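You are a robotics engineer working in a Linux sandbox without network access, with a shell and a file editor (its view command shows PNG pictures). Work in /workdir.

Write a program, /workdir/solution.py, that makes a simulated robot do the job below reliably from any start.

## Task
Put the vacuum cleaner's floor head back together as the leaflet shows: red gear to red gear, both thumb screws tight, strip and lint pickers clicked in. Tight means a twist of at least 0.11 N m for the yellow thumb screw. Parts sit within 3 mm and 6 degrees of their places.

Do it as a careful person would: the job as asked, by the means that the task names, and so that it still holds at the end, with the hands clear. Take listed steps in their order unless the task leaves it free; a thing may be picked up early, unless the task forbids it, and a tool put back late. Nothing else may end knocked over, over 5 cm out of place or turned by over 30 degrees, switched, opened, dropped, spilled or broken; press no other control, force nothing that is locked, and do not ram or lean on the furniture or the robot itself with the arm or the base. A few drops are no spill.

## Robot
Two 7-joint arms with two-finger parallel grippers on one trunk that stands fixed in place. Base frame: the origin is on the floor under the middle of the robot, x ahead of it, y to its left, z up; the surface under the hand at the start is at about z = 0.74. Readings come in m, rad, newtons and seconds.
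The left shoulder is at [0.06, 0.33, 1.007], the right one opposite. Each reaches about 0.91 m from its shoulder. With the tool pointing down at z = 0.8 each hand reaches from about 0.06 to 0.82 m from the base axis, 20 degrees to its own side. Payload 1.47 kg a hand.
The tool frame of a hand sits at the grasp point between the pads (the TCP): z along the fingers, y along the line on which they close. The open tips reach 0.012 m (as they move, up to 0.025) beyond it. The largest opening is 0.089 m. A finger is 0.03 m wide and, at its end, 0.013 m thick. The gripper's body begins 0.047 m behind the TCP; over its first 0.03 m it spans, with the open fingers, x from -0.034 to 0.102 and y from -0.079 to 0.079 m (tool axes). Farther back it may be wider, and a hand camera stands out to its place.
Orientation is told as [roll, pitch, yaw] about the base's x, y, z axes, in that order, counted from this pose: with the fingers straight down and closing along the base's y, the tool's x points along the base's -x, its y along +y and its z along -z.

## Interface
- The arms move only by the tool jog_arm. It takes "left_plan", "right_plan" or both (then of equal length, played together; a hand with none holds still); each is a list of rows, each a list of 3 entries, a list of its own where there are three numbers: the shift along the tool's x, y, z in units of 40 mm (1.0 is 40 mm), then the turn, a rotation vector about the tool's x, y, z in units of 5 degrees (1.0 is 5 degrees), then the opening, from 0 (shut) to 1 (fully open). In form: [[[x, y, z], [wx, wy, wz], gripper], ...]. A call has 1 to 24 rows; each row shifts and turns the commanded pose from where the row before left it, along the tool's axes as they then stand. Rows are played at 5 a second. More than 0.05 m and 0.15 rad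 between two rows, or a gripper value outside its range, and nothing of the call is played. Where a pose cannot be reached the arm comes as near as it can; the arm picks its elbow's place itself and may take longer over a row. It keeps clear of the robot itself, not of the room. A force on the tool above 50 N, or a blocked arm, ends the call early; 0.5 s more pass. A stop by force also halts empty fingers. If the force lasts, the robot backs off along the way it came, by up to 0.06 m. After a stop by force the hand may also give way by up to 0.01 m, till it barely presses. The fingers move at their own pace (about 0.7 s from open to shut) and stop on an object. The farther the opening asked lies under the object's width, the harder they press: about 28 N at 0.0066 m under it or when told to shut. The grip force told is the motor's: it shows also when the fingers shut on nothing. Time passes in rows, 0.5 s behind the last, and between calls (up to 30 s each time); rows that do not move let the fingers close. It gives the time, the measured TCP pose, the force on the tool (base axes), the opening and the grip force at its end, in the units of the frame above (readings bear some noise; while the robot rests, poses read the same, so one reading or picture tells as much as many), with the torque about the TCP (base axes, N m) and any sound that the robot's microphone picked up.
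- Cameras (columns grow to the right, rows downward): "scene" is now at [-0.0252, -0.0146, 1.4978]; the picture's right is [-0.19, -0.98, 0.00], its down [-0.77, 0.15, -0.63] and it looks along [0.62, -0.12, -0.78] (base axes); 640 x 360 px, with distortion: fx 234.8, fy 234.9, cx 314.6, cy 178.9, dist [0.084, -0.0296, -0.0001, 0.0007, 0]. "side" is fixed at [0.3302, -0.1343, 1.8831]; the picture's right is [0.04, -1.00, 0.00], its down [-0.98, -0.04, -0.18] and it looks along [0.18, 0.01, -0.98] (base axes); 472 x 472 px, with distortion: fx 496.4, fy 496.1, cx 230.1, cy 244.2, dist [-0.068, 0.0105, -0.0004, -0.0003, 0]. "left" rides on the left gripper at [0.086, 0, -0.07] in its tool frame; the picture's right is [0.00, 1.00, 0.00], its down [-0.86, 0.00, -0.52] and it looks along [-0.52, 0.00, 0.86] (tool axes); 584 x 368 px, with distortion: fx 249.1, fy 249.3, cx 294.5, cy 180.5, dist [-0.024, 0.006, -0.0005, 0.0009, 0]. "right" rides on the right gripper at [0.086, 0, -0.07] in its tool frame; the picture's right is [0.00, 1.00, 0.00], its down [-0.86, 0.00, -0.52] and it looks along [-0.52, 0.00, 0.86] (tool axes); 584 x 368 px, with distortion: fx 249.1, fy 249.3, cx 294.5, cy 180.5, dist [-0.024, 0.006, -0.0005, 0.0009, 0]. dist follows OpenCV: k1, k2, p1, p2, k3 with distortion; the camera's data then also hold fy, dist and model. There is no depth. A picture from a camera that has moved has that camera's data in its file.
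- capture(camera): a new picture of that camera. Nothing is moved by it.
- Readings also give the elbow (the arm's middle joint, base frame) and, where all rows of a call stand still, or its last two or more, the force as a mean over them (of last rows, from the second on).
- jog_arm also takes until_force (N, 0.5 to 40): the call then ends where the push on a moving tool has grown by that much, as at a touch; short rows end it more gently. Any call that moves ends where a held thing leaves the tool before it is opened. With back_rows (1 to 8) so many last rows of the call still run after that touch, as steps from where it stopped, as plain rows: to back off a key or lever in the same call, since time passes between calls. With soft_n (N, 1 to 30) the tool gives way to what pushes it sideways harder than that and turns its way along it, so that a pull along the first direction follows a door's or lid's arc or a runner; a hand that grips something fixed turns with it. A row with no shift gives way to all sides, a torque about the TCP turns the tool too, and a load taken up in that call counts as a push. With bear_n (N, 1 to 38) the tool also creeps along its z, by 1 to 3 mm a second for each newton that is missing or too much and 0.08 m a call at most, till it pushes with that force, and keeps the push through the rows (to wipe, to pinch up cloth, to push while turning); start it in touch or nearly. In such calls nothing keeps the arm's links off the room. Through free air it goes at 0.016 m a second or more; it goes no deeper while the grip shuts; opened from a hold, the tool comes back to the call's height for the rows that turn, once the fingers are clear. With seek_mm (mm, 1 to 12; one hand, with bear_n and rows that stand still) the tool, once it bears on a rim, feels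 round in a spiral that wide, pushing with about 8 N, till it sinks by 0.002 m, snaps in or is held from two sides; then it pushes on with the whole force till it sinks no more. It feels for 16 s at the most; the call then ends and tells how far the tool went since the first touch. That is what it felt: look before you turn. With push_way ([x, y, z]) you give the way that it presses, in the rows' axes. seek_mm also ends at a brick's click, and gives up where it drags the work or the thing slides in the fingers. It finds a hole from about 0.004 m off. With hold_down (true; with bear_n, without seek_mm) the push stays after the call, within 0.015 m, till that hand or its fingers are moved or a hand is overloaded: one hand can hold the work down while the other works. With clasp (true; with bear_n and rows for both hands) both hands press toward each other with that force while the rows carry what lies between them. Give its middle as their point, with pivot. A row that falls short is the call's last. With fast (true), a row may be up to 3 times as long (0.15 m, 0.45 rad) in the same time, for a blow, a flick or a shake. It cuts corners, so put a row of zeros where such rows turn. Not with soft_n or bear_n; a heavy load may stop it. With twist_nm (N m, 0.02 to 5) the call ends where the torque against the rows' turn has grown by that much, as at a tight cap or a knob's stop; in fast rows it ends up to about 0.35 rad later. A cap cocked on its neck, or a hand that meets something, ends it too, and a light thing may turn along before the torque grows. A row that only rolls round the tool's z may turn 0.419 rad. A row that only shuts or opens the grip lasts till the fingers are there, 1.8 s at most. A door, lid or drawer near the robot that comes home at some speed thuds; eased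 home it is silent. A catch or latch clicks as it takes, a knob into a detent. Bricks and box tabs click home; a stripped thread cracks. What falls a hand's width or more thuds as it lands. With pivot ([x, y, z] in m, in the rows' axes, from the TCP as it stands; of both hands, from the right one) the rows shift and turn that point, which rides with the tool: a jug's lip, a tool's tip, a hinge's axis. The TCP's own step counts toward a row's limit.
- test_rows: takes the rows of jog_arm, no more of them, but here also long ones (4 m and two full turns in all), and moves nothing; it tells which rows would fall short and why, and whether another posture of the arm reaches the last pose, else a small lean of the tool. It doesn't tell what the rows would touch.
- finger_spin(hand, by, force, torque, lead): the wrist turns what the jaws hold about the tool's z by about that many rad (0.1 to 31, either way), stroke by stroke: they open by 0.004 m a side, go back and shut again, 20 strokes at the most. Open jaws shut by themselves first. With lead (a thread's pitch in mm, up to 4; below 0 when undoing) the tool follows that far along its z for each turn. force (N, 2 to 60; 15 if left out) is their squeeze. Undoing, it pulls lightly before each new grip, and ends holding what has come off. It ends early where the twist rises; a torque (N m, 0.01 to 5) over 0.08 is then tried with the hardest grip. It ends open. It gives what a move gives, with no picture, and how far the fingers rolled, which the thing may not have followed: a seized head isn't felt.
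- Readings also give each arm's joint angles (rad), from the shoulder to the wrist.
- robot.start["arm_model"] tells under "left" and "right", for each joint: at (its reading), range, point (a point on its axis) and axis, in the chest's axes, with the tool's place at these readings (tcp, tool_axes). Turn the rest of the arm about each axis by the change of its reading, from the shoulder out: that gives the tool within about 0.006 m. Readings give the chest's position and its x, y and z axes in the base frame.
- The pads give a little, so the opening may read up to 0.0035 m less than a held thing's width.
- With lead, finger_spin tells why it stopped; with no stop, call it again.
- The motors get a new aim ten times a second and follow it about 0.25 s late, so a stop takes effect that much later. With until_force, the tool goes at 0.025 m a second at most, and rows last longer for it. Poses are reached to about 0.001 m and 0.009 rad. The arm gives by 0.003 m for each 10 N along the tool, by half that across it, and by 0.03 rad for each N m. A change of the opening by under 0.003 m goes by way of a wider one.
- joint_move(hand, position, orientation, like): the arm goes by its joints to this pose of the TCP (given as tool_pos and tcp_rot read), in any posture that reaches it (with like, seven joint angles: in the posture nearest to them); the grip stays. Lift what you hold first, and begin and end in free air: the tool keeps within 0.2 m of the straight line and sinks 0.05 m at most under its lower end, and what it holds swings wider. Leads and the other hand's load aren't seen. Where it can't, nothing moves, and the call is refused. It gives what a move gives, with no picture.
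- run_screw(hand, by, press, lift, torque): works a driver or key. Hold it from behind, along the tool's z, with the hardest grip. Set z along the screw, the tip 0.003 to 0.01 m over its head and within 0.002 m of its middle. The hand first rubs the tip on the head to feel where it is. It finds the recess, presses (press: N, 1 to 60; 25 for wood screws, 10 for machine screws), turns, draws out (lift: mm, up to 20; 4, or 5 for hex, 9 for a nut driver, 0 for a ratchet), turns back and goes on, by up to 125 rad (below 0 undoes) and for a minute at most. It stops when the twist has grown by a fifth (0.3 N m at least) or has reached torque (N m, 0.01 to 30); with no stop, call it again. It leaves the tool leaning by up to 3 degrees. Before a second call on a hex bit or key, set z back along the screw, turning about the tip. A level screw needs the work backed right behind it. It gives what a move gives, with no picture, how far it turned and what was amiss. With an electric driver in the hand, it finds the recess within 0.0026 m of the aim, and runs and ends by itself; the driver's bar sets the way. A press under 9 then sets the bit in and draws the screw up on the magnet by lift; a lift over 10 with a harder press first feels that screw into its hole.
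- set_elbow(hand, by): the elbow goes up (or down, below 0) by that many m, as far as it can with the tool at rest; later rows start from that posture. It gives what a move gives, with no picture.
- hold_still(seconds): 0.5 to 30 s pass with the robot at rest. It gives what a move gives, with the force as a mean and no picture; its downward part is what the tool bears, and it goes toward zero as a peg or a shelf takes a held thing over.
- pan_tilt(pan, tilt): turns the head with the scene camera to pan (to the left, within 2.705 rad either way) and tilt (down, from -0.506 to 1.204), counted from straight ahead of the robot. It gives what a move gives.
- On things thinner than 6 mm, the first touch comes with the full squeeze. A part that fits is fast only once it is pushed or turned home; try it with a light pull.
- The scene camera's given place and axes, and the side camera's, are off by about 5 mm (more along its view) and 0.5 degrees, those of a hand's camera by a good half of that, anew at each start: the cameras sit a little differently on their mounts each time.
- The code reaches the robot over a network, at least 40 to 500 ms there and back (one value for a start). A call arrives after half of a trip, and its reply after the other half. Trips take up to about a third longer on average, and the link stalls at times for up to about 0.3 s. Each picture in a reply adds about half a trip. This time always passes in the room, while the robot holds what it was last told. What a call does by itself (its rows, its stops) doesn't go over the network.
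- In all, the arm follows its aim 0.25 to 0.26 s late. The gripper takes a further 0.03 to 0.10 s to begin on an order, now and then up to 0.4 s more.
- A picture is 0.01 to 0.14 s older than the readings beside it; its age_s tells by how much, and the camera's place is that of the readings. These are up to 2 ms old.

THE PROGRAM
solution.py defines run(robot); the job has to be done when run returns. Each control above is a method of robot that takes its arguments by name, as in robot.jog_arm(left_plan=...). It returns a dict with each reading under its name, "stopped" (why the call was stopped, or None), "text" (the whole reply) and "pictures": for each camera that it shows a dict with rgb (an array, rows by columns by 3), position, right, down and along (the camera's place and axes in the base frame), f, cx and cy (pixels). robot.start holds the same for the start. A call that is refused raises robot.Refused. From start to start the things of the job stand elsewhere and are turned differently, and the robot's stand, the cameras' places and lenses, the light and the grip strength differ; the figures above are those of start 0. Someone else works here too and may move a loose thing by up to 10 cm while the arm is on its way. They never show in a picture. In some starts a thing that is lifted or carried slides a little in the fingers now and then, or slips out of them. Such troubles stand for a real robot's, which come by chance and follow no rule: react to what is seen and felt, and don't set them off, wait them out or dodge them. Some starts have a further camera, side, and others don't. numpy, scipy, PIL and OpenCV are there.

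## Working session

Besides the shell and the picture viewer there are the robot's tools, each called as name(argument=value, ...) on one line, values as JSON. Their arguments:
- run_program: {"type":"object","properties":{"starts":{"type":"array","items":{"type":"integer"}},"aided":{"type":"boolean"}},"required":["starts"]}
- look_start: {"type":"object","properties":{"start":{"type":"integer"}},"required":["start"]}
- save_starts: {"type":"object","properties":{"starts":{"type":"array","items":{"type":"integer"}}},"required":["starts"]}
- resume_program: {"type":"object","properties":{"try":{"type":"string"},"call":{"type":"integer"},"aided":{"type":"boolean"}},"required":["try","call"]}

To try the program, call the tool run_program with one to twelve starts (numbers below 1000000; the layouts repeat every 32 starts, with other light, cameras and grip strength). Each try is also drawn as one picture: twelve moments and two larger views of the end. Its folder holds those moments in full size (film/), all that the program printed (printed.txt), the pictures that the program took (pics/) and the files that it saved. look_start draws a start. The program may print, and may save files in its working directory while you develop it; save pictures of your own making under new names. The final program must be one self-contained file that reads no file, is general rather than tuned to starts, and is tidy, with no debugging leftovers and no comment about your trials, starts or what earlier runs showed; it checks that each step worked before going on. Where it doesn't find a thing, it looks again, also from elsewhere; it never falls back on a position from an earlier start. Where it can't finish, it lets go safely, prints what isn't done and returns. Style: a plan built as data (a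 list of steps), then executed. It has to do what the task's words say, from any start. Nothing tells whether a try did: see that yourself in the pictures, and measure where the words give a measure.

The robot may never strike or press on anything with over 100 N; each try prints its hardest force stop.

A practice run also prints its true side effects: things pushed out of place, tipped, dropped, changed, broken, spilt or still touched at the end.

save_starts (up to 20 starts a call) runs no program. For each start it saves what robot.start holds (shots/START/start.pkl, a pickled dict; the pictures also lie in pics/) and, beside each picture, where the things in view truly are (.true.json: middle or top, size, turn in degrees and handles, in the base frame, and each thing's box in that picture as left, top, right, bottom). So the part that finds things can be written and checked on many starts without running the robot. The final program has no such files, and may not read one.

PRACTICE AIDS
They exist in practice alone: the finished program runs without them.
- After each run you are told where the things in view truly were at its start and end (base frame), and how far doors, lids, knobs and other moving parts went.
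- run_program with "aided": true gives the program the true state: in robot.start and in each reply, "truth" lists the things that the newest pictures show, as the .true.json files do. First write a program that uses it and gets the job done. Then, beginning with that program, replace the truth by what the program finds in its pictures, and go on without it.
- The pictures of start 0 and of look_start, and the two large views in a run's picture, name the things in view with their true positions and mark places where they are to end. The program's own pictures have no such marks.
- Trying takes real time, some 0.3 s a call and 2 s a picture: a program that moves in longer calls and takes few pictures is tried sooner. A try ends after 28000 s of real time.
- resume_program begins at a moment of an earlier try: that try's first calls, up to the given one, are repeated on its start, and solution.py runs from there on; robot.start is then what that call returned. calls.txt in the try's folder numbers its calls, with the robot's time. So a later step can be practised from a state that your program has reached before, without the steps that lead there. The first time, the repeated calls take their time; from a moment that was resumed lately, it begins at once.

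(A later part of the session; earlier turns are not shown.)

```bash
cd /workdir && cat src/f_find.py src/f_finf.py src/g_plan.py
```

```text
# ------------------------------------------------------------------ finding things

WORK_AREA = (np.array([0.55, -0.1, 0.0]), np.array([0.45, 0.75]))   # middle and half sizes
BEYOND_DOUBT, SURE = 0.55, 0.42   # scores that prove a thing in any pose, and an upright one
LIKELY, NESTED = 0.32, 0.2        # scores that bear out a thing expected there, and one in its nest


def is_small(kind):
    return (kind.shape.high - kind.shape.low).max() < 60 * MM


def resting(kind, rest):
    """The pose of a thing that rests at the origin with this turn."""
    return pose(-UP * kind.shape.lowest(rest).round(3)) @ rest


def paint(kind, where):
    """The kind's colours, each with points that show it; white takes on the wood's hue unless it faces up."""
    for colour, points in kind.paint:
        points = apply(where, points)
        yield colour, points[points[:, 2] > points[:, 2].max() - 3 * MM] if colour == 'white' else points


def paint_share(views, kind, where, others=()):
    """How far the views show the kind's colours where they should be, from 0 to 1."""
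    shares = []
    for colour, points in paint(kind, where):
        seen = np.concatenate([view.read(view.share(colour), view.project(points[view.clear(points, others)]))
                               for view in views])
        if len(seen):
            shares.append(np.clip(seen.mean() / 0.6, 0, 1))
    return float(np.mean(shares)) if shares else 0.5


def best_views(views, kind, where, others=(), count=3):
    """Those of the views that show a thing largest."""
    points = apply(where, kind.shape.points[::len(kind.shape.points) // 60 + 1])
    worth = np.array([view.clear(points, others).mean() / np.linalg.norm(view.camera[:3, 3] - where[:3, 3])
                      for view in views])
    return [views[i] for i in np.argsort(-worth)[:count] if worth[i] > max(0.3 * worth.max(), 0.3)]


def recognise(views, kind, guess, spread=ON_TABLE, others=(), frame=None):
    """Fits a kind's shape near the guess; the score counts both its edges and its colours."""
    views = best_views(views, kind, guess, others)
    if not views:
        return Fit(guess, 0.0)
    where, score = fit(views, kind.shape, guess, spread, others, frame)
    return Fit(where, score * paint_share(views, kind, where, others))


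def shares_at(views, colour, points, others=()):
    """The colour's share at points near one level, and how well each of the points was seen."""
    total, weight = np.zeros(points.shape[:-1]), np.zeros(points.shape[:-1])
    for view in views:
        pixels = view.project(points)
        seen = view.within(pixels) & (view.read(view.open_to(points[..., 2].min(), others), pixels / 4) > 0.5)
        worth = seen / ((points - view.camera[:3, 3]) ** 2).sum(axis=-1)
        total += worth * view.read(view.share(colour), pixels)
        weight += worth
    return total / np.maximum(weight, 1e-9), weight > 0


def level_grid(area, height, cell):
    (x, y, _), (across_x, across_y) = area
    grid = np.mgrid[x - across_x:x + across_x:cell, y - across_y:y + across_y:cell, height:height + 1]
    return np.moveaxis(grid[..., 0], 0, -1)


def patches(views, kind, rest, level, area, others, count):
    """Places where a patch of the kind's colour and outline shows; each with its likely poses, the best first."""
    shape, rest, small = kind.shape, resting(kind, rest), is_small(kind)
    cell, yaw_step = (2.5 * MM, 20) if small else (5 * MM, 5)
    colour, points = next(paint(kind, rest))
    above = points[:, 2].mean()
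    grid = level_grid(area, level + above, cell)
    share, seen = shares_at(views, colour, grid, others)
    share = np.where(seen, share - 0.4, 0).astype(np.float32)

    half = int(np.linalg.norm(shape.points, axis=1).max() / cell) + 7
    size, back = 2 * half + 1, inverse(rest)
    cells = np.mgrid[-half:half + 1, -half:half + 1, -1:0].reshape(3, -1).T * cell
    outline = shape.hides(apply(back, cells), apply(back, 100 * UP), 0.5 * MM).reshape(size, size).astype(np.float32)
    surround = cv2.dilate(outline, np.ones((11, 11))) - cv2.dilate(outline, np.ones((5, 5) if small else (3, 3)))
    pattern = outline / outline.sum() - surround / surround.sum()
    repeats = sum(abs((rest @ alike @ back)[2, 2] - 1) < 1e-6 for alike in kind.alike)
    yaws = np.arange(0, 360 / repeats, yaw_step)
    turned = (cv2.warpAffine(pattern, cv2.getRotationMatrix2D((half, half), yaw, 1), (size, size)) for yaw in yaws)
    merits = np.array([cv2.filter2D(share, -1, one, borderType=cv2.BORDER_CONSTANT) for one in turned])

    best = merits.max(axis=0)
    least = max(0.2, 0.4 * best.max())
    for _ in range(count):
        i, j = np.unravel_index(best.argmax(), best.shape)
        if best[i, j] < least:
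            return
        near = np.s_[max(i - 4, 0):i + 5, max(j - 4, 0):j + 5]
        by_yaw = merits[(slice(None),) + near].reshape(len(yaws), -1)
        tops = by_yaw.max(axis=1)
        peaks = (tops > 0.7 * best[i, j]) & (small | (tops == grey_dilation(tops, 7, mode='wrap')))
        places = grid[near].reshape(-1, 3)[by_yaw.argmax(axis=1)] - UP * above
        yield [pose(places[k]) @ turn(z=yaws[k]) @ rest for k in np.argsort(-tops) if peaks[k]]
        ridges = cv2.connectedComponents((best > 0.6 * best[i, j]).astype(np.uint8))[1]
        best[(ridges == ridges[i, j]) & small] = 0
        best[np.linalg.norm(grid - grid[i, j], axis=-1) < (20 * MM if small else 90 * MM)] = 0


def overlaps(shape, where, others, margin):
    """Whether the shape reaches into one of the others, each grown by the margin (m)."""
    points = apply(where, shape.points)
    for other, place in others:
        local = apply(inverse(place), points)
        near = ((local >= other.low - margin) & (local <= other.high + margin)).all(axis=1)
        if near.any() and other.holds(local[near], margin).any():
            return True
    return False


def touches(shape, where, others, margin):
    """Whether a shape comes within the margin (mm) of one of the others."""
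    return overlaps(shape, where, others, margin * MM) or any(
        overlaps(other, place, [(shape, where)], margin * MM) for other, place in others)


def stands_out(views, kind, where, table, others):
    """How far a thing shows amid the table's wood, and whole if it is small, from 0 to 1."""
    angles = np.radians(np.arange(0, 360, 15))
    ways = np.c_[np.cos(angles), np.sin(angles), 0 * angles]
    points = apply(where, kind.shape.points)
    around = points[(points @ ways.T).argmax(axis=0)] + 12 * MM * ways
    around[:, 2] = table
    hiding = [(kind.shape, where), *others]
    wood = np.concatenate([np.ones(3)] + [view.read(view.share('wood'), view.project(around[view.clear(around, hiding)]))
                                          for view in views]).mean()
    whole = max(view.clear(points, others).mean() for view in views) if is_small(kind) else 1.0
    return float(min(wood / 0.7, 1) * min(whole / 0.7, 1))


def search(views, kind, table, area, others, count=1):
    """Fits of up to so many things of a kind that lie on the table or on a base, the best first."""
    found = []
    for rest, level in itertools.product(kind.rests, (table, table + 4.7 * MM) if is_small(kind) else [table]):
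        for guesses in patches(views, kind, rest, level, area, others, 3 * count + 4):
            if level > table and not overlaps(kind.shape, raised(guesses[0], -3), others, 1 * MM):
                continue
            spread = (11, 11, 0, 0, 0, 10) if is_small(kind) else (12, 12, 0, 0, 0, 3)
            rough = max((recognise(views, kind, guess, spread, others) for guess in guesses), key=lambda f: f.score)
            where, score = recognise(views, kind, rough.pose, (3, 3, 0, 0, 0, 4), others)
            found.append(Fit(where, score * stands_out(views, kind, where, table, others)))
    kept = []
    for candidate in sorted(found, key=lambda f: -f.score):
        if len(kept) < count and not overlaps(kind.shape, candidate.pose, others, -1.5 * MM) and not any(
                gap(candidate.pose, other.pose)[0] < 20 for other in kept):
            kept.append(candidate)
    return kept


def search_leaflet(views, table, others):
    """The Fit of the leaflet, which stands behind the work and faces the robot; its print tells."""
    grid = np.mgrid[0.5:1.05:0.006, -0.6:0.4:0.008, table:table + 1].reshape(3, -1).T
    guesses = []
    for yaw in range(-126, -53, 3):
        turned, merit = turn(z=yaw) @ LEAFLET.rests[0], np.ones(len(grid))
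        for colour, points in LEAFLET.paint:
            likely = merit >= 0.2 * merit.max()
            share, seen = shares_at(views, colour, grid[likely, None] + apply(turned, points))
            merit[~likely] = 0
            merit[likely] *= np.maximum((share - 0.7 * seen).mean(axis=1), 0)
        guesses.append((merit.max(), pose(grid[merit.argmax()]) @ turned))
    guesses.sort(key=lambda guess: -guess[0])
    return max((recognise(views, LEAFLET, guess, (8, 8, 0, 0, 0, 3), others) for _, guess in guesses[:8]),
               key=lambda found: found.score)


# ------------------------------------------------------------------ finding a part in any pose

DIRECTIONS = 8
ROLLS = {ROLLER.name: [0], STRIP.name: (0, 45, 90, 135), PLATE.name: (0, 7, -7, 14, -14)}   # of the long parts
SQUARE = [pose(turn=vector) for vector in Rotation.create_group('O').as_rotvec()]


def tilt_of(kind, where):
    """How far (degrees) a part is from upright."""
    return np.degrees(np.arccos(np.clip(max(where[2, :3] @ alike[:3, 2] for alike in kind.alike), -1, 1)))


def same_pose(kind, A, B, millimetres, degrees):
    return any(agree(A @ alike, B, millimetres, degrees) for alike in kind.alike)


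@functools.lru_cache(maxsize=None)
def all_turns(name):
    """Orientations that cover all in which a small part may lie, each differing visibly from the others."""
    kind = PARTS[name]
    corners = np.array(list(itertools.product(*zip(kind.shape.low, kind.shape.high))))[:4] - kind.shape.centre
    turns = np.vstack([[(turn(z=yaw) @ square)[:3, :3] for yaw in range(0, 90, 2) for square in SQUARE],
                       Rotation.random(40000, random_state=0).as_matrix()])
    tree, left = cKDTree((turns @ corners.T).reshape(len(turns), -1)), np.ones(len(turns), bool)
    alikes = np.array([alike[:3, :3] @ corners.T for alike in kind.alike])
    chosen = []
    for i, one in enumerate(turns):
        if left[i]:
            chosen.append(pose(turn=Rotation.from_matrix(one).as_rotvec()))
            for near in tree.query_ball_point((one @ alikes).reshape(len(alikes), -1), 8 * MM):
                left[near] = False
    return chosen


def turns_near(kind, yaw):
    """Orientations in which a long part may lie with about this yaw, either way round."""
    return [turn(z=yaw + more + about) @ turn(y=pitch) @ turn(x=roll)
            for more in range(-6, 7, 2) for about in ([0] if kind is STRIP else (0, 180))
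            for pitch in range(-18, 19, 3) for roll in ROLLS[kind.name]]


def edge_maps(view, border):
    """For each direction a padded image that is 1 on edges across it, and falls off beside them."""
    across, down = (cv2.Sobel(view.levels, -1, k, 1 - k) * np.float32((1, 1.5, 1.5)) / 8 for k in (1, 0))
    slopes = np.array([np.linalg.norm(across * np.cos(angle) + down * np.sin(angle), axis=2)
                       for angle in np.arange(DIRECTIONS) * np.pi / DIRECTIONS]) / view.levels[..., 0]
    strength = np.clip((slopes - 0.015) / 0.06, 0, 1) * (slopes / (slopes.max(axis=0) + 1e-6)) ** 4
    falloff = -(np.mgrid[-3:4, -3:4] ** 2).sum(axis=0) / 18
    maps = grey_dilation(strength, structure=falloff[None]).astype(np.float32)
    return np.pad(maps, ((0, 0), (border, border), (border, border)))


def likely_poses(views, kind, turns, centre, reach, table):
    """For each turn the place within reach (m) of a centre whose edges and colour suit the views; the best first."""
    grid = np.mgrid[-1:1:21j, -1:1:21j, -1:1:21j].reshape(3, -1).T * reach + centre
    grid = grid[grid[:, 2] > table]
    tinted = np.mean([view.read(cv2.GaussianBlur(view.share(kind.paint[0][0]), (0, 0), 5), view.project(grid))
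                      for view in views], axis=0)
    prepared = []
    for view in views:
        shifts = np.clip(np.round(view.project(grid) - view.project(centre)).astype(int), -100, 100)
        prepared.append((view, edge_maps(view, 100), shifts.min(axis=0), shifts - shifts.min(axis=0)))
    found = []
    for turned in turns:
        where, merit = pose(centre) @ turned @ pose(-kind.shape.centre), 0
        for view, maps, first, shifts in prepared:
            _, pixels, normals = view.edges(kind.shape, where)
            directions = np.round(np.arctan2(*normals.T[::-1]) / np.pi * DIRECTIONS).astype(int) % DIRECTIONS
            width, height = shifts.max(axis=0) + 1
            some = list(zip(np.round(pixels).astype(int) + first + 100, directions))[::len(pixels) // 60 + 1]
            image = sum((maps[k, y:y + height, x:x + width] for (x, y), k in some), np.zeros((height, width), np.float32))
            merit = merit + image[shifts[:, 1], shifts[:, 0]] / max(len(some), 20)
        above_table = kind.shape.lowest(where) - centre[2] + grid[:, 2] > table - 4 * MM
        merit = merit * (0.6 + 0.4 * np.minimum(tinted / 0.5, 1)) * above_table
        found.append(Fit(moved(where, grid[merit.argmax()] - centre), merit.max() / len(views)))
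    return sorted(found, key=lambda f: -f.score)


def fit_freely(views, kind, guess, others):
    """Refines all six numbers of a pose."""
    frame = pose(apply(guess, kind.shape.centre))
    inner = inverse(frame) @ guess
    x, score = solve_edges(lambda n: [(view, kind.shape, frame @ nudge(n) @ inner, others) for view in views],
                           (6, 6, 6, 15, 15, 15), (5, 5, 4, 3) + FINE)
    return Fit(frame @ nudge(x) @ inner, score)


def plausibility(kind, where, table, others):
    """About 1 if a part can lie so; less if it floats or sinks into something, more if it is upright."""
    bearers = [body for body in others if body[0] is not LEAFLET.shape]

    def meets(lift, margin):
        there = raised(where, lift)
        return kind.shape.lowest(there) < table or touches(kind.shape, there, bearers, margin)

    sunk = sum(meets(lift, -1.0) for lift in (0.8, 1.6, 2.6, 4.0))
    floating = sum(not meets(-depth, 0.5) for depth in (2.5, 10.0))
    return 0.85 ** sunk * 0.7 ** floating * (1.12 if tilt_of(kind, where) < 8 else 1.0)


def tidied(kind, where, table):
    """The pose with a round part's y axis level, and set square on the table if it nearly is."""
    if kind in (ROLLER, WHEEL):
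        where = where @ turn(x=np.degrees(np.arctan2(-where[2, 1], where[2, 2])))
    elif kind is SCREW:
        where = where @ turn(z=np.degrees(np.arctan2(where[2, 1], where[2, 0])))
    if abs(kind.shape.lowest(where) - table) > 2 * MM:
        return where
    axis = where[:3, np.abs(where[2, :3]).argmax()]
    if abs(axis[2]) > np.cos(np.radians(5 if is_small(kind) else 1)):
        centre = apply(where, kind.shape.centre)
        where = pose(centre, np.cross(axis, UP) * np.sign(axis[2])) @ pose(-centre) @ where
    return moved(where, UP * (table - kind.shape.lowest(where)))


def identify(views, kind, lead, table, others):
    """Fits of a part that lies in any pose near the lead, as views from several sides show it."""
    turns = all_turns(kind.name) if is_small(kind) else turns_near(kind, yaw_of(lead))
    rough = likely_poses(views, kind, turns, np.maximum(lead[:3, 3], (-9, -9, table + 20 * MM)), 25 * MM, table)
    turns = [pose(turn=turn_of(where)) for where, _ in rough[:len(rough) // 2]]
    found = []
    for guess, _ in likely_poses(views, kind, turns, apply(rough[0].pose, kind.shape.centre), 12 * MM, table)[:14]:
        where, score = fit_freely(views, kind, guess, others)
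        tinted = 0.5 + 0.5 * paint_share(views, kind, where, others)
        found.append(Fit(tidied(kind, where, table), score * tinted * plausibility(kind, where, table, others)))
    return found


def leads(view, kind, table, area, things):
    """Rough poses of the middles of whatever shows in a part's colour and size, the likeliest first."""
    alike = [thing.body for thing in things if thing.kind.paint[0][0] in (kind.paint[0][0], 'ink')]
    eye = view.camera[:3, 3]
    for guesses in patches([view], kind, UPRIGHT, table, area, alike, 6):
        seen = apply(guesses[0], np.array([*kind.shape.centre[:2], next(paint(kind, UPRIGHT))[1][:, 2].mean()]))
        heights = np.arange(table + 50 * MM, table, -MM)
        ray = eye + (seen - eye) * ((heights - eye[2]) / (seen[2] - eye[2]))[:, None]
        met = np.any([thing.kind.shape.holds(apply(inverse(thing.pose), ray)) for thing in things] + [heights < table + 3 * MM], axis=0)
        yield pose(ray[max(met.argmax() - 10, 0)]) @ turn(z=yaw_of(guesses[0]))


# ------------------------------------------------------------------ choosing hand and grasp

Grasp = namedtuple('Grasp', 'tool width cost rock')   # tool: its pose in the part's frame
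Hold = namedtuple('Hold', 'tool gap cost')            # likewise; gap: the opening to come with, or the height to let go at
Move = namedtuple('Move', 'cost arm thing grasp hold place')
LEANS = (0, 10, -10, 20, -20, 30, -30, 40)
MOST_LEAN = 50.5
FALLEN = 15.0   # degrees from upright
ROOM = ((0, 14, 4), (0.3, 14, 1.2), (1, 8, 1.2), (2.5, 6, 0.6))   # cost, spare opening, margin round the hand


def grasps(anchor, width, inset, yaws=(0, 180), leans=LEANS, slides=(0,), cost=0.0):
    """Grasps whose pads cover the anchor, inset mm from their tips, slid and leant along the pads."""
    return [Grasp(shift(*anchor) @ turn(z=yaw) @ turn(y=lean) @ shift(slide, 0, tip_reach(width) - inset) @ TOOL_DOWN,
                  width, cost + abs(lean) / 10 + abs(slide) / 8, np.eye(4))
            for yaw in yaws for lean in leans for slide in slides]


def off_centre(distance, y, z, width, inset, cost=0.0):
    """Grasps of a long part from which the camera sees its nearer end."""
    return [grasp for side, yaw in ((-1, 0), (1, 180))
            for grasp in grasps((side * distance, y, z), width, inset, [yaw], LEANS[:5], cost=cost)]


def rocked(some, change, cost):
    """The grasps made by a hand that is off to either side by this change; its pads bring the part to themselves."""
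    return [grasp._replace(cost=grasp.cost + cost, rock=rock) for grasp in some for rock in (change, inverse(change))]


def all_round(heights, width, axis, insets, cost=4.0):
    """Grasps from every side that close along one of a part's axes."""
    onto = {'x': turn(z=90), 'y': np.eye(4), 'z': turn(x=90)}[axis]
    return [grasp._replace(tool=shift(z=height) @ onto @ grasp.tool, cost=cost + (insets[0] - inset) / 2 + abs(slide) / 5)
            for height, inset, slide in itertools.product(heights, insets, (0, 5, -5, 10, -10))
            for grasp in grasps((0, 0, 0), width, inset, [0], range(-170, 181, 10), [slide])]


SLIDES = (0, 3, -3, 7, -7)
GRASPS = {
    BLOCK.name: (grasps((0, 0, 25), 23.7, 4.3, slides=SLIDES) + grasps((0, 0, 26.5), 23.7, 3, slides=SLIDES, cost=1)
                 + grasps((0, 0, 24), 13.8, 5, (90, 270), slides=SLIDES, cost=2)),
    ROLLER.name: (off_centre(42, 0, 0, 29.5, 5) + off_centre(15, 0, 0, 29.5, 5, 2) + off_centre(42, 0, 0, 29.5, 2.5, 2)
                  + rocked(off_centre(42, 0, 0, 29.5, 4), shift(y=1.8), 3)),
    WHEEL.name: grasps((0, 0, 9), 14.5, 3, (90,), [0]) + grasps((0, 0, 11), 14.5, 2.5, (90,), [0], cost=2),
    PLATE.name: off_centre(45, CHANNEL, 14.5, 11.5, 3.3) + off_centre(20, CHANNEL, 14.5, 11.5, 3.3, 2),
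    SCREW.name: grasps((0, 0, 19.5), 22.4, 3.5, [0], slides=(0, 5, -5)),
    STRIP.name: (off_centre(25, 0, 14.5, 4, 3.7) + off_centre(0, 0, 14.5, 4, 3.7, 2)
                 + rocked(off_centre(25, 0, 14.5, 4, 3.7), turn(x=9), 3)),
    PICKER.name: (grasps((0, 0, 8), 11.8, 3.3, slides=(0, 7, -7)) + grasps((0, 0, 9), 11.8, 1, slides=SLIDES, cost=1.5)
                  + grasps((0, 0, 8), 33.6, 3.3, (90, 270), slides=SLIDES, cost=2))}
GRASPS_IF_FALLEN = {
    BLOCK.name: (all_round((22, 15, 8), 23.7, 'y', (5, 2)) + all_round((22, 15, 8), 13.8, 'x', (5, 2))
                 + all_round([15], 29.4, 'z', (4, 1), 7.0)),
    WHEEL.name: all_round([0], 39.8, 'y', (6, 3)),
    SCREW.name: all_round([19], 22.4, 'y', (4, 2)),
    PICKER.name: (all_round([6], 33.6, 'x', (3.5, 1.5)) + all_round([6], 11.8, 'y', (3.5, 1.5), 7.0)
                  + all_round([7.2], 13.6, 'z', (3.5, 1.5), 7.0))}
BY_THE_EDGES = [Grasp(shift(-distance, 0, 8.8) @ turn(x=90) @ shift(z=tip_reach(17.6) - inset) @ TOOL_DOWN,
                      17.6, (5 - inset) / 2 + abs(distance - 60) / 20, np.eye(4))
                for distance in (60, 75, 45, 30) for inset in (3.5, 0.3)]   # of a strip that lies flat
FINGER_TIPS = (grasps((0, 0, 0), 0, 0, [0], [0], (0, 7, -7, 12, -12))
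               + [tip for side in SIDES for tip in grasps((0, 0, 0), 0, 0, [0], (side * 15, side * 25, side * 35),
                                                          (-side * 14, -side * 18), cost=2)])


def lean_of(tool):
    return np.degrees(np.arccos(np.clip(-tool[2, 2], -1, 1)))


def hand_fits(tool, opening, table, others, margin):
    hand = hand_shape(round(opening))
    return hand.lowest(tool) > table + 1.5 * MM and not touches(hand, tool, others, margin)


def reachable(arm, alikes, where, tool):
    """The like tool poses in a part's frame that the arm reaches, with their costs, cheapest first."""
    found = []
    for alike in alikes:
        goal = where @ alike @ tool
        lean = lean_of(goal)
        if lean <= MOST_LEAN:
            spare = -max(arm.overreach(goal), arm.overreach(raised(goal, 25))) / MM
            wrist = np.linalg.norm((backed(goal, WRIST_BEHIND / MM)[:3, 3] - arm.shoulder)[:2]) / MM
            if spare > 3 and wrist > 180 and not any(agree(goal, bad, 15, 8) for bad in arm.shunned):
                found.append((lean / 10 + max(25 - spare, 0) / 8 + max(340 - wrist, 0) / 40
                              + arm.wrist_spins(goal)[0][0] / 400, alike @ tool))
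    return sorted(found, key=lambda pair: pair[0])[:24]


def hold_to_take(thing, width, choices, table, others):
    """The best Hold among the choices that takes the thing, or None."""
    best = None
    for cost, tool in choices:
        goal = thing.pose @ tool
        for extra, spare, margin in ROOM:
            if ((best is None or cost + extra < best.cost) and hand_fits(goal, width + spare, table, others, margin)
                    and hand_fits(goal, width + 1, table, others, 0)
                    and not touches(hand_shape(round(width + spare)), goal, [thing.body], 0)):
                best = Hold(tool, width + spare, cost + extra)
    return best


def hold_to_place(place, width, choices, let_go, table, others, margin=1.0):
    """The best Hold among the choices that brings a part to within let_go mm of a place, or None."""
    best = None
    for cost, tool in choices:
        for stop in np.linspace(0, let_go, 3 if let_go else 1):
            if (best is None or cost + stop / 8 < best.cost) and hand_fits(
                    raised(place @ tool, stop), width + 2, table, others, margin):
                best = Hold(tool, stop, cost + stop / 8)
    return best


def best_move(arms, thing, places, let_go, table, others):
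    """The cheapest Move that brings the thing in one go to one of the places (costs and Things), or None."""
    kind, best = thing.kind, Move(np.inf, *[None] * 5)
    further = GRASPS_IF_FALLEN.get(kind.name, []) if tilt_of(kind, thing.pose) > FALLEN else []
    for grasp, arm in itertools.product(sorted(GRASPS[kind.name] + further, key=lambda g: g.cost), arms):
        if best.cost < grasp.cost:
            break
        starts = reachable(arm, kind.alike, thing.pose, grasp.rock @ grasp.tool)
        taking = functools.lru_cache(lambda: hold_to_take(thing, grasp.width, starts, table, others))
        for extra, place in places if starts else ():
            ends = reachable(arm, kind.alike, place.pose, grasp.tool)
            if not ends or best.cost < extra + grasp.cost + starts[0][0] + ends[0][0]:
                continue
            if not taking():
                break
            putting = hold_to_place(place.pose, grasp.width, ends, let_go, table, others)
            if putting and extra + grasp.cost + taking().cost + putting.cost < best.cost:
                best = Move(extra + grasp.cost + taking().cost + putting.cost, arm, thing, grasp, taking(), place)
    return best if best.arm else None


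def best_finger(arms, point, travel, table, others):
    """The hand and the tool pose whose shut tips rest on a point (a level pose) and can travel on from there, or None."""
    options = [(tip.cost + cost + gap(arm.aim, point)[0] / 300, arm, point @ tool) for tip in FINGER_TIPS for arm in arms
               for cost, tool in reachable(arm, ANY_YAW, point, tip.tool)]
    for _, arm, goal in sorted(options, key=lambda option: option[0]):
        if all(hand_fits(moved(goal, share * travel), 0, table, others, 1.5) for share in (0, 0.5, 1)):
            return arm, goal
    return None
```

```bash
cd /workdir && cat src/h_bench.py
```

```text
# ------------------------------------------------------------------ the bench and what lies on it

TABLE = 0.74
LADEN, UNLADEN = (13.0, 25.0), (38.0, 85.0)   # mm to a row, and least height over the table
HEADROOM = 12.0                                # mm over the things
PARKING = {'left': tool_pose((0.28, 0.52, 1.0), 70), 'right': tool_pose((0.32, -0.50, 1.0), -70)}
PARKED_JOINTS = (-35, -40, 0, 140, 0, 80, -125)
OVERVIEWS = {     # x and y looked at, distance, slant
    'right': [(0.56, -0.50, 0.38, 12), (0.84, -0.17, 0.47, 45), (0.50, -0.12, 0.38, 12)],
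    'left': [(0.52, 0.28, 0.30, 15), (0.72, 0.10, 0.30, 25), (0.40, 0.06, 0.30, 10)]}
MOUNT_VIEWS = [(40, 45), (130, 10), (260, 25), (80, 30), (310, 40), (180, 5)]   # yaw from the arm's line, slant
CLOSE_VIEWS = [(30, 30), (130, 22), (280, 28), (80, 35), (330, 35), (190, 10)]
FAR_VIEWS = [[(35, 15), (340, 25)], [(115, 20), (270, 20)]]
HUNTING_GROUND = [np.array([x, y, TABLE]) for x in (0.34, 0.54, 0.74) for y in (-0.64, -0.40, -0.16, 0.08, 0.32)]


class Thing:
    """A thing on the bench; one that sits in a place made for it goes wherever its base goes."""

    def __init__(self, kind, where, base=None):
        self.kind, self.base = kind, base
        self.pose = where
        self.felt, self.sounds = False, ''   # whether a finger has tried its seat, and what it has sounded like

    @property
    def pose(self):
        return self.base.pose @ self.local if self.base else self.local

    @pose.setter
    def pose(self, where):
        self.local = inverse(self.base.pose) @ where if self.base else where

    @property
    def centre(self):
        return apply(self.pose, self.kind.shape.centre)

    @property
    def body(self):
        return self.kind.shape, self.pose


class Load:
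    """A part in a hand; held is its pose in the tool frame, seen the same as the camera renders it."""

    def __init__(self, kind, width, held, origin):
        self.kind, self.width, self.origin = kind, width, origin
        self.held, self.seen, self.marks = held, held, None

    def _fit(self, view, reach, swing):
        found = fit([view], self.kind.shape, view.tool @ self.seen, (reach, 0.4, reach, 0.4, swing, 0.4),
                    frame=view.tool @ shift(z=20))
        return Fit(inverse(view.tool) @ found.pose, found.score)

    def _support(self, view, seen):
        """How many of the edges in memory show where this pose puts them, from 0 to 1."""
        points, normals, offsets = self.marks
        pixels = view.project(apply(view.tool @ seen, points)) + offsets[:, None] * normals
        misses, strength = view.nearest_steps(pixels, normals, 1.8)
        return np.mean((strength > 0.04) * np.exp(-(misses / 0.6) ** 2))

    def memorise(self, view):
        """Learns how the part looks as it is held."""
        self.seen = self._fit(view, 2, 2).pose
        points, pixels, normals = view.edges(self.kind.shape, view.tool @ self.seen)
        offsets, strength = view.nearest_steps(pixels, normals, 1.8)
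        strong = strength >= min(0.08, np.median(strength))
        self.marks = points[strong], normals[strong], offsets[strong]
        note('memorise', delta(self.seen, self.held))  #dev

    def follow(self, view):
        """Takes in how far the part has slid in the fingers."""
        now, score = self._fit(view, 5, 9)
        gain = self._support(view, now) - self._support(view, self.seen)
        note('follow', delta(now, self.seen), 'score %.2f gain %.2f of %.2f' % (score, gain, self._support(view, now)))  #dev
        if score > LIKELY and gain > 0.08:
            self.held, self.seen = now @ inverse(self.seen) @ self.held, now
            self.memorise(view)


class Bench:
    """Knows where things are, looks for them, and moves the hands among them."""

    def __init__(self, robot):
        self.arms = [Arm(robot, 'right'), Arm(robot, 'left')]
        self.table = TABLE
        self.things, self.tight, self.overview = [], [], []
        self.span = (-np.inf, np.inf)   # how far the table surely reaches to the right and to the left
        self.vouched = False            # whether the housing was found again since the last part went in
        self.last_seen = {}             # where things of a missing kind were
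        self.missed = []                # Things that a close look or a grasp did not bear out
        self.dragged = []               # where parts were drawn from, and which way

    def all(self, kind):
        return [thing for thing in self.things if thing.kind is kind]

    def missing(self, kind):
        return kind.count - len(self.all(kind))

    def bodies(self, *left_out):
        return [thing.body for thing in self.things if thing not in left_out]

    @property
    def housing(self):
        return self.all(HOUSING)[0]

    def forget(self, thing):
        """Counts a thing as missing, with all that sits on it."""
        for one in [one for one in self.things if thing in (one, one.base)]:
            self.things.remove(one)
            self.last_seen[one.kind.name] = one.centre

    # -- moving

    def clearing(self, aim, carried, least):
        """The lowest height of a tool pose at which the carried shapes pass over the table and its things."""
        points = np.vstack([apply(aim @ held, shape.points[::3]) for shape, held in carried])
        below = np.full(len(points), self.table + least * MM)
        for shape, where in self.bodies(*self.all(LEAFLET)):
            back = inverse(where)
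            over = crosses(apply(back, points * (1, 1, 0)), apply(back, where[:3, 3] + 100 * UP),
                           shape.centre, (shape.high - shape.low) / 2 + 15 * MM)
            below[over] = np.maximum(below[over], apply(where, shape.points[::5])[:, 2].max() + HEADROOM * MM)
        return aim[2, 3] + (below - points[:, 2]).max()

    def _way(self, arm, goal, carried, spin, back):
        """Aims that lead to over the goal, no farther out than x = back, and those that descend to it."""
        step, least = LADEN if arm.load else UNLADEN
        first, second = (moved(T, (min(back - T[0, 3], 0), 0, 0)) for T in (arm.aim, goal))
        aims = ([arm.aim] + arm.line(arm.aim, first, step) + arm.line(first, second, step, spin)
                + arm.line(second, goal, step))
        heights = np.array([max(self.clearing(arm.drawn_in(T), carried, least), min(arm.aim[2, 3], goal[2, 3]))
                            for T in aims])
        heights[[0, -1]] = np.maximum(heights[[0, -1]], (arm.aim[2, 3], goal[2, 3]))
        rows = np.arange(len(aims))
        heights = (heights - 0.7 * step * MM * np.maximum(abs(rows - rows[:, None]) - 1, 0)).max(axis=1)
        aims = [arm.drawn_in(moved(T, UP * (height - T[2, 3]))) for T, height in zip(aims, heights)]
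        return arm.line(arm.aim, aims[0], step) + aims[1:], arm.line(aims[-1], goal, 0.7 * step)

    def _route(self, arm, goal, opening, beyond):
        """Aims that lead over the things and past the leaflet to the goal, from where beyond is in reach."""
        carried = arm.carried(opening)
        leaflets = [leaflet.body for leaflet in self.all(LEAFLET)]
        backs = [np.inf] + [where[0, 3] - room for _, where in leaflets for room in (0.13, 0.24)]
        for _, spin in arm.wrist_spins(goal):
            ways = functools.lru_cache(lambda back: self._way(arm, goal, carried, spin, back))
            for margin, back in itertools.product((12, 2), backs):
                across, descent = ways(back)
                if not any(touches(shape, T @ held, leaflets, margin) for T in across for shape, held in carried):
                    if arm.can_follow(across + descent + arm.line(goal, beyond) + [beyond]):
                        return across, descent
                    break
        arm.shunned.append(beyond)
        raise Trouble(f'the {arm.side} hand finds no way')

    def go(self, arm, goal, opening=None, beyond=None):
        """Brings a hand to the goal, while the other one waits aside."""
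        for other in self.arms:
            if other is not arm:
                self.park(other)
        if arm.wound and not arm.load:
            self.park(arm)
        self.travel(arm, goal, opening, beyond)
        arm.raise_elbow()

    def park(self, arm):
        parking = PARKING[arm.side]
        if not agree(arm.aim, parking, 30, 10):
            try:
                self.travel(arm, parking)
            except Trouble:
                arm.move(arm.drawn_in(moved(arm.aim, UP * max(parking[2, 3] - arm.aim[2, 3], 0))), 20, until_force=15)
        if arm.wound:
            arm.shunned = []
        if abs(arm.joints[2]) > 20 or not agree(arm.aim, parking, 30, 10):
            arm.swing(parking, PARKED_JOINTS)
        if not agree(arm.aim, parking, 150, 180):
            raise Trouble(f'the {arm.side} hand does not get out of the way')

    def travel(self, arm, goal, opening=None, beyond=None):
        goal = arm.drawn_in(goal)
        over, descent = self._route(arm, goal, opening or 0, goal if beyond is None else beyond)
        stopped = arm.play(over + descent if opening is None else over)
        if opening is not None and not stopped:
            arm.asked = opening
            stopped = arm.play(descent + [goal])
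        if stopped or not agree(arm.pose, goal, 10, 4):
            raise Trouble(f'the {arm.side} hand was held up on its way: {stopped}')

    def glance(self, arm, target, distance, facing, slant):
        """A view of the target; facing is the camera's yaw from the line that leads there from the shoulder."""
        bearing = np.degrees(np.arctan2(*(target - arm.shoulder)[1::-1]))
        yaw = bearing + facing * (1 if arm.side == 'left' else -1)
        goal = arm.drawn_in(viewpoint(target, distance, yaw, slant))
        goal[2, 3] = max(goal[2, 3], self.clearing(goal, arm.carried(FULL_OPENING), 55))
        self.go(arm, goal, FULL_OPENING)
        return arm.look()

    def glances(self, target, distance, sides):
        """Views of the target from those of the sides (facing and slant) that the nearer hand gets to."""
        arm = min(self.arms, key=lambda one: np.linalg.norm(target - one.shoulder) + gap(one.aim, pose(target))[0] * MM / 5)
        for facing, slant in sides:
            try:
                yield self.glance(arm, target, distance, facing, slant)
            except Trouble:
                continue

    # -- looking

    def look_over(self, arm):
        views = []
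        for x, y, distance, slant in OVERVIEWS[arm.side]:
            self.go(arm, viewpoint(np.array([x, y, self.table]), distance, 0, slant), FULL_OPENING)
            views.append(arm.look())
        arm.lens.learn_wood(views, self.table)
        self.overview += views

    def calibrate(self, arm):
        """Learns how a hand's camera is mounted, and where the housing is, from three sides."""
        views = []
        for facing, slant in MOUNT_VIEWS:
            try:
                views.append(self.glance(arm, self.housing.pose[:3, 3] + 25 * MM * UP, 0.2, facing, slant))
            except Trouble:
                continue
            if len(views) >= 3:
                where, score = fit_mount(views[-3:], HOUSING.shape, self.housing.pose, (10, 10, 1, 0, 0, 3))
                note('mount', arm.side, show(arm.lens.mount), 'H', show(where), '%.2f' % score)  #dev
                if score > 0.55:
                    self.housing.pose = where
                    return
        arm.lens.mount = np.eye(4)
        self.forget(self.housing)
        raise Trouble('the housing does not show as expected')

    def spot(self, kind, views, area):
        """Adds those missing things of a kind that the views show upright. Returns whether all are known."""
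        self._admit(self._in_nests(kind, views), LIKELY)
        if self.missing(kind) and kind is LEAFLET:
            where, score = search_leaflet(views, self.table, self.bodies())
            self._admit([(score, Thing(kind, where))], LIKELY)
        elif self.missing(kind):
            fits = search(views, kind, self.table, area, self.bodies(), self.missing(kind))
            self._admit([(score, Thing(kind, where)) for where, score in fits], SURE)
        return not self.missing(kind)

    def _in_nests(self, kind, views):
        """Scores and Things for a kind's nests."""
        base_kind, nests = NESTS.get(kind.name, (None, []))
        along = 5 if is_small(kind) else 8
        fits = [(base, recognise(views, kind, base.pose @ nest, (along, 3, 0, 0, 0, 2), self.bodies(), base.pose @ nest))
                for base in self.all(base_kind) for nest in nests]
        return [(score * LIKELY / NESTED if kind is WHEEL else score, Thing(kind, where, base)) for base, (where, score) in fits]

    def _trust(self, score, thing):
        """A score, lowered for grasps that missed this pose, raised for a stand that shows where it did before."""
        kind = thing.kind
        misses = sum(other.kind is kind and same_pose(kind, thing.pose, other.pose, 8, 20) for other in self.missed)
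        again = kind.name not in PARTS and np.linalg.norm(thing.centre - self.last_seen.get(kind.name, 0)) < 5 * MM
        return score * 0.8 ** misses * (1.4 if again else 1.0)

    def _admit(self, candidates, least):
        """Adds the best of the candidates (scores and Things) as far as they are missing."""
        for score, thing in sorted(((self._trust(*one), one[1]) for one in candidates), key=lambda one: -one[0]):
            kind = thing.kind
            if self.missing(kind) and all(np.linalg.norm(other.centre - thing.centre) > 11 * MM for other in self.all(kind)):
                note('admit' if score > least else 'doubt', kind.name, show(thing.pose), 'nest' * bool(thing.base), '%.2f' % score)  #dev
                if score <= least:
                    if score > 0.25:
                        self.last_seen.setdefault(kind.name, thing.centre)
                    return
                self.things.append(thing)

    def _inspect(self, kind, lead):
        """Scores and Things for a part near a lead, seen closely from three sides."""
        views = list(itertools.islice(self.glances(lead[:3, 3], 0.16 if is_small(kind) else 0.28, CLOSE_VIEWS), 3))
        if len(views) < 2:
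            return []
        note('inspect', kind.name, show(lead))  #dev
        nested = [(1.15 * score, thing) for score, thing in self._in_nests(kind, views)]
        fits = sorted(identify(views, kind, lead, self.table, self.bodies()), key=lambda found: -found.score)
        return nested + [(score, Thing(kind, where)) for where, score in fits]

    def _follow_leads(self, kind, view, area, near, followed):
        """Inspects what looks like a part in a view, unless it is among the places followed up before."""
        ranked = sorted(enumerate(leads(view, kind, self.table, area, self.things)),
                        key=lambda pair: pair[0] + np.linalg.norm(pair[1][:3, 3] - near) / 0.07)
        candidates = []
        for lead in [lead for _, lead in ranked if lead[0, 3] > self.housing.pose[0, 3] - 0.14][:3]:
            if self.missing(kind) and all(gap(lead, other)[0] > 20 for other in followed):
                followed.append(lead)
                candidates += self._inspect(kind, lead)
                self._admit(candidates, BEYOND_DOUBT)
        self._admit(candidates, LIKELY + 0.04)

    def _comb(self, kind, view, area, near, followed, upright):
        """Searches one view for a kind; a stand goes before and with the parts that sit on it."""
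        if kind.name in NESTS:
            for base in self.all(NESTS[kind.name][0]):
                if view.clear(apply(base.pose, base.kind.shape.points), self.bodies(base)).mean() > 0.5:
                    self.confirm(base, view)
            self.hunt(NESTS[kind.name][0])
        if kind.name in PARTS and not upright:
            self._follow_leads(kind, view, area, near, followed)
        elif self.spot(kind, [view], area):
            for name in (name for name, (base_kind, _) in NESTS.items() if base_kind is kind):
                self._admit(self._in_nests(PARTS[name], [view]), SURE)

    def hunt(self, kind, untouched=False):
        """Looks from ever more places, and from two sides, till all things of a kind are known.

        Parts that are still untouched are first looked for as standing upright.
        """
        near = self.last_seen.get(kind.name, WORK_AREA[0]) * (1, 1, 0) + self.table * UP
        targets = [near] + sorted(HUNTING_GROUND, key=lambda target: np.linalg.norm(target - near))
        distance = 0.27 if is_small(kind) or kind is HOLDER else 0.38
        for sides, upright in zip(FAR_VIEWS, (untouched, False)):
            followed = []
            for target in targets:
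                if not self.missing(kind):
                    return
                for view in itertools.islice(self.glances(target, distance, [(0, 45)] if kind is LEAFLET else sides), 1):
                    self._comb(kind, view, (target, (0.8 * distance, 0.8 * distance)), near, followed, upright)
        if self.missing(kind):
            raise Stuck(f'no {kind.name} is to be found')

    def _refine(self, thing, view, least, hiding):
        """Whether the view shows a thing about where it is thought to be; if so, its pose is corrected."""
        reach = 16 if thing.kind is WHEEL and not thing.base else 9   # a loose wheel rarely keeps still
        where, score = recognise([view], thing.kind, thing.pose, (reach, reach, 0, 0, 0, 10 if is_small(thing.kind) else 3),
                                 self.bodies(thing) + hiding)
        note('confirm', thing.kind.name, delta(where, thing.pose, 1), '%.2f' % score)  #dev
        if score > (least if agree(where, thing.pose, 4, 8) else SURE):
            thing.pose = where
            return True
        return False

    def confirm(self, thing, view, hiding=()):
        """Refines a loose thing's pose, or forgets the thing if the view doesn't show it there."""
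        base_stands = thing.base is not None and self._refine(thing.base, view, LIKELY, list(hiding))
        if self._refine(thing, view, NESTED if base_stands else LIKELY, list(hiding)):
            return True
        self.missed.append(Thing(thing.kind, thing.pose))
        self.forget(thing if base_stands or thing.base is None else thing.base)
        return False

    @property
    def outermost(self):
        """The housing, or the plate once that covers it."""
        return next((plate for plate in self.all(PLATE) if plate.base), self.housing)

    def _shift_housing(self, where):
        self.housing.pose = where @ inverse(self.outermost.pose) @ self.housing.pose

    def sight_housing(self, view, spread, hiding=()):
        """Whether the view bears the housing out within the spread (mm); if so, its pose is corrected."""
        top = self.outermost
        where, score = fit([view], top.kind.shape, top.pose, (spread, spread, 0, 0, 0, spread / 3),
                           self.bodies(top) + list(hiding))
        note('housing', delta(where, top.pose, 1), '%.2f' % score)  #dev
        if score <= (LIKELY if agree(where, top.pose, 2.5, 1) else SURE):
            return False
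        self._shift_housing(where)
        return True

    def find_housing(self):
        """Whether an empty hand's camera finds the housing again, where it was or nearby."""
        top = self.outermost
        for view in self.glances(top.pose[:3, 3], 0.3, CLOSE_VIEWS[:3]):
            if self.sight_housing(view, 9):
                return True
            for where, score in search([view], top.kind, top.pose[2, 3], (top.pose[:3, 3], (0.17, 0.17)), []):
                note('housing sought', delta(where, top.pose, 1), '%.2f' % score)  #dev
                if score > SURE:
                    self._shift_housing(where)
                    return True
        return False

    def check_housing(self, arm):
        """Looks where the housing is after an empty hand has touched it."""
        if not self.sight_housing(arm.look(), 6):
            self.find_housing()

    def on_table(self, shape, where):
        """Whether a shape keeps behind the housing's front and between the outermost things of the survey."""
        x, y, _ = apply(where, shape.points[::10]).T
        return x.min() > self.housing.pose[0, 3] - 0.07 and self.span[0] < y.min() and y.max() < self.span[1]

    def free_spots(self, near):
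        """Level poses on bare wood, no nearer to the table's edge than the housing; the nearest to a point first."""
        middle = self.housing.pose[:3, 3] + (0.1, 0, 0)
        grid = level_grid((middle, (0.11, 0.48)), self.table, 0.03).reshape(-1, 3)
        share, seen = shares_at(self.overview, 'wood', grid[:, None] + patch((-40, 0, 40), (-40, 0, 40), [0]))
        grid = grid[(share * seen).mean(axis=1) > 0.5]
        return [pose(point) for point in grid[np.argsort(np.linalg.norm(grid - near, axis=1))]]
```

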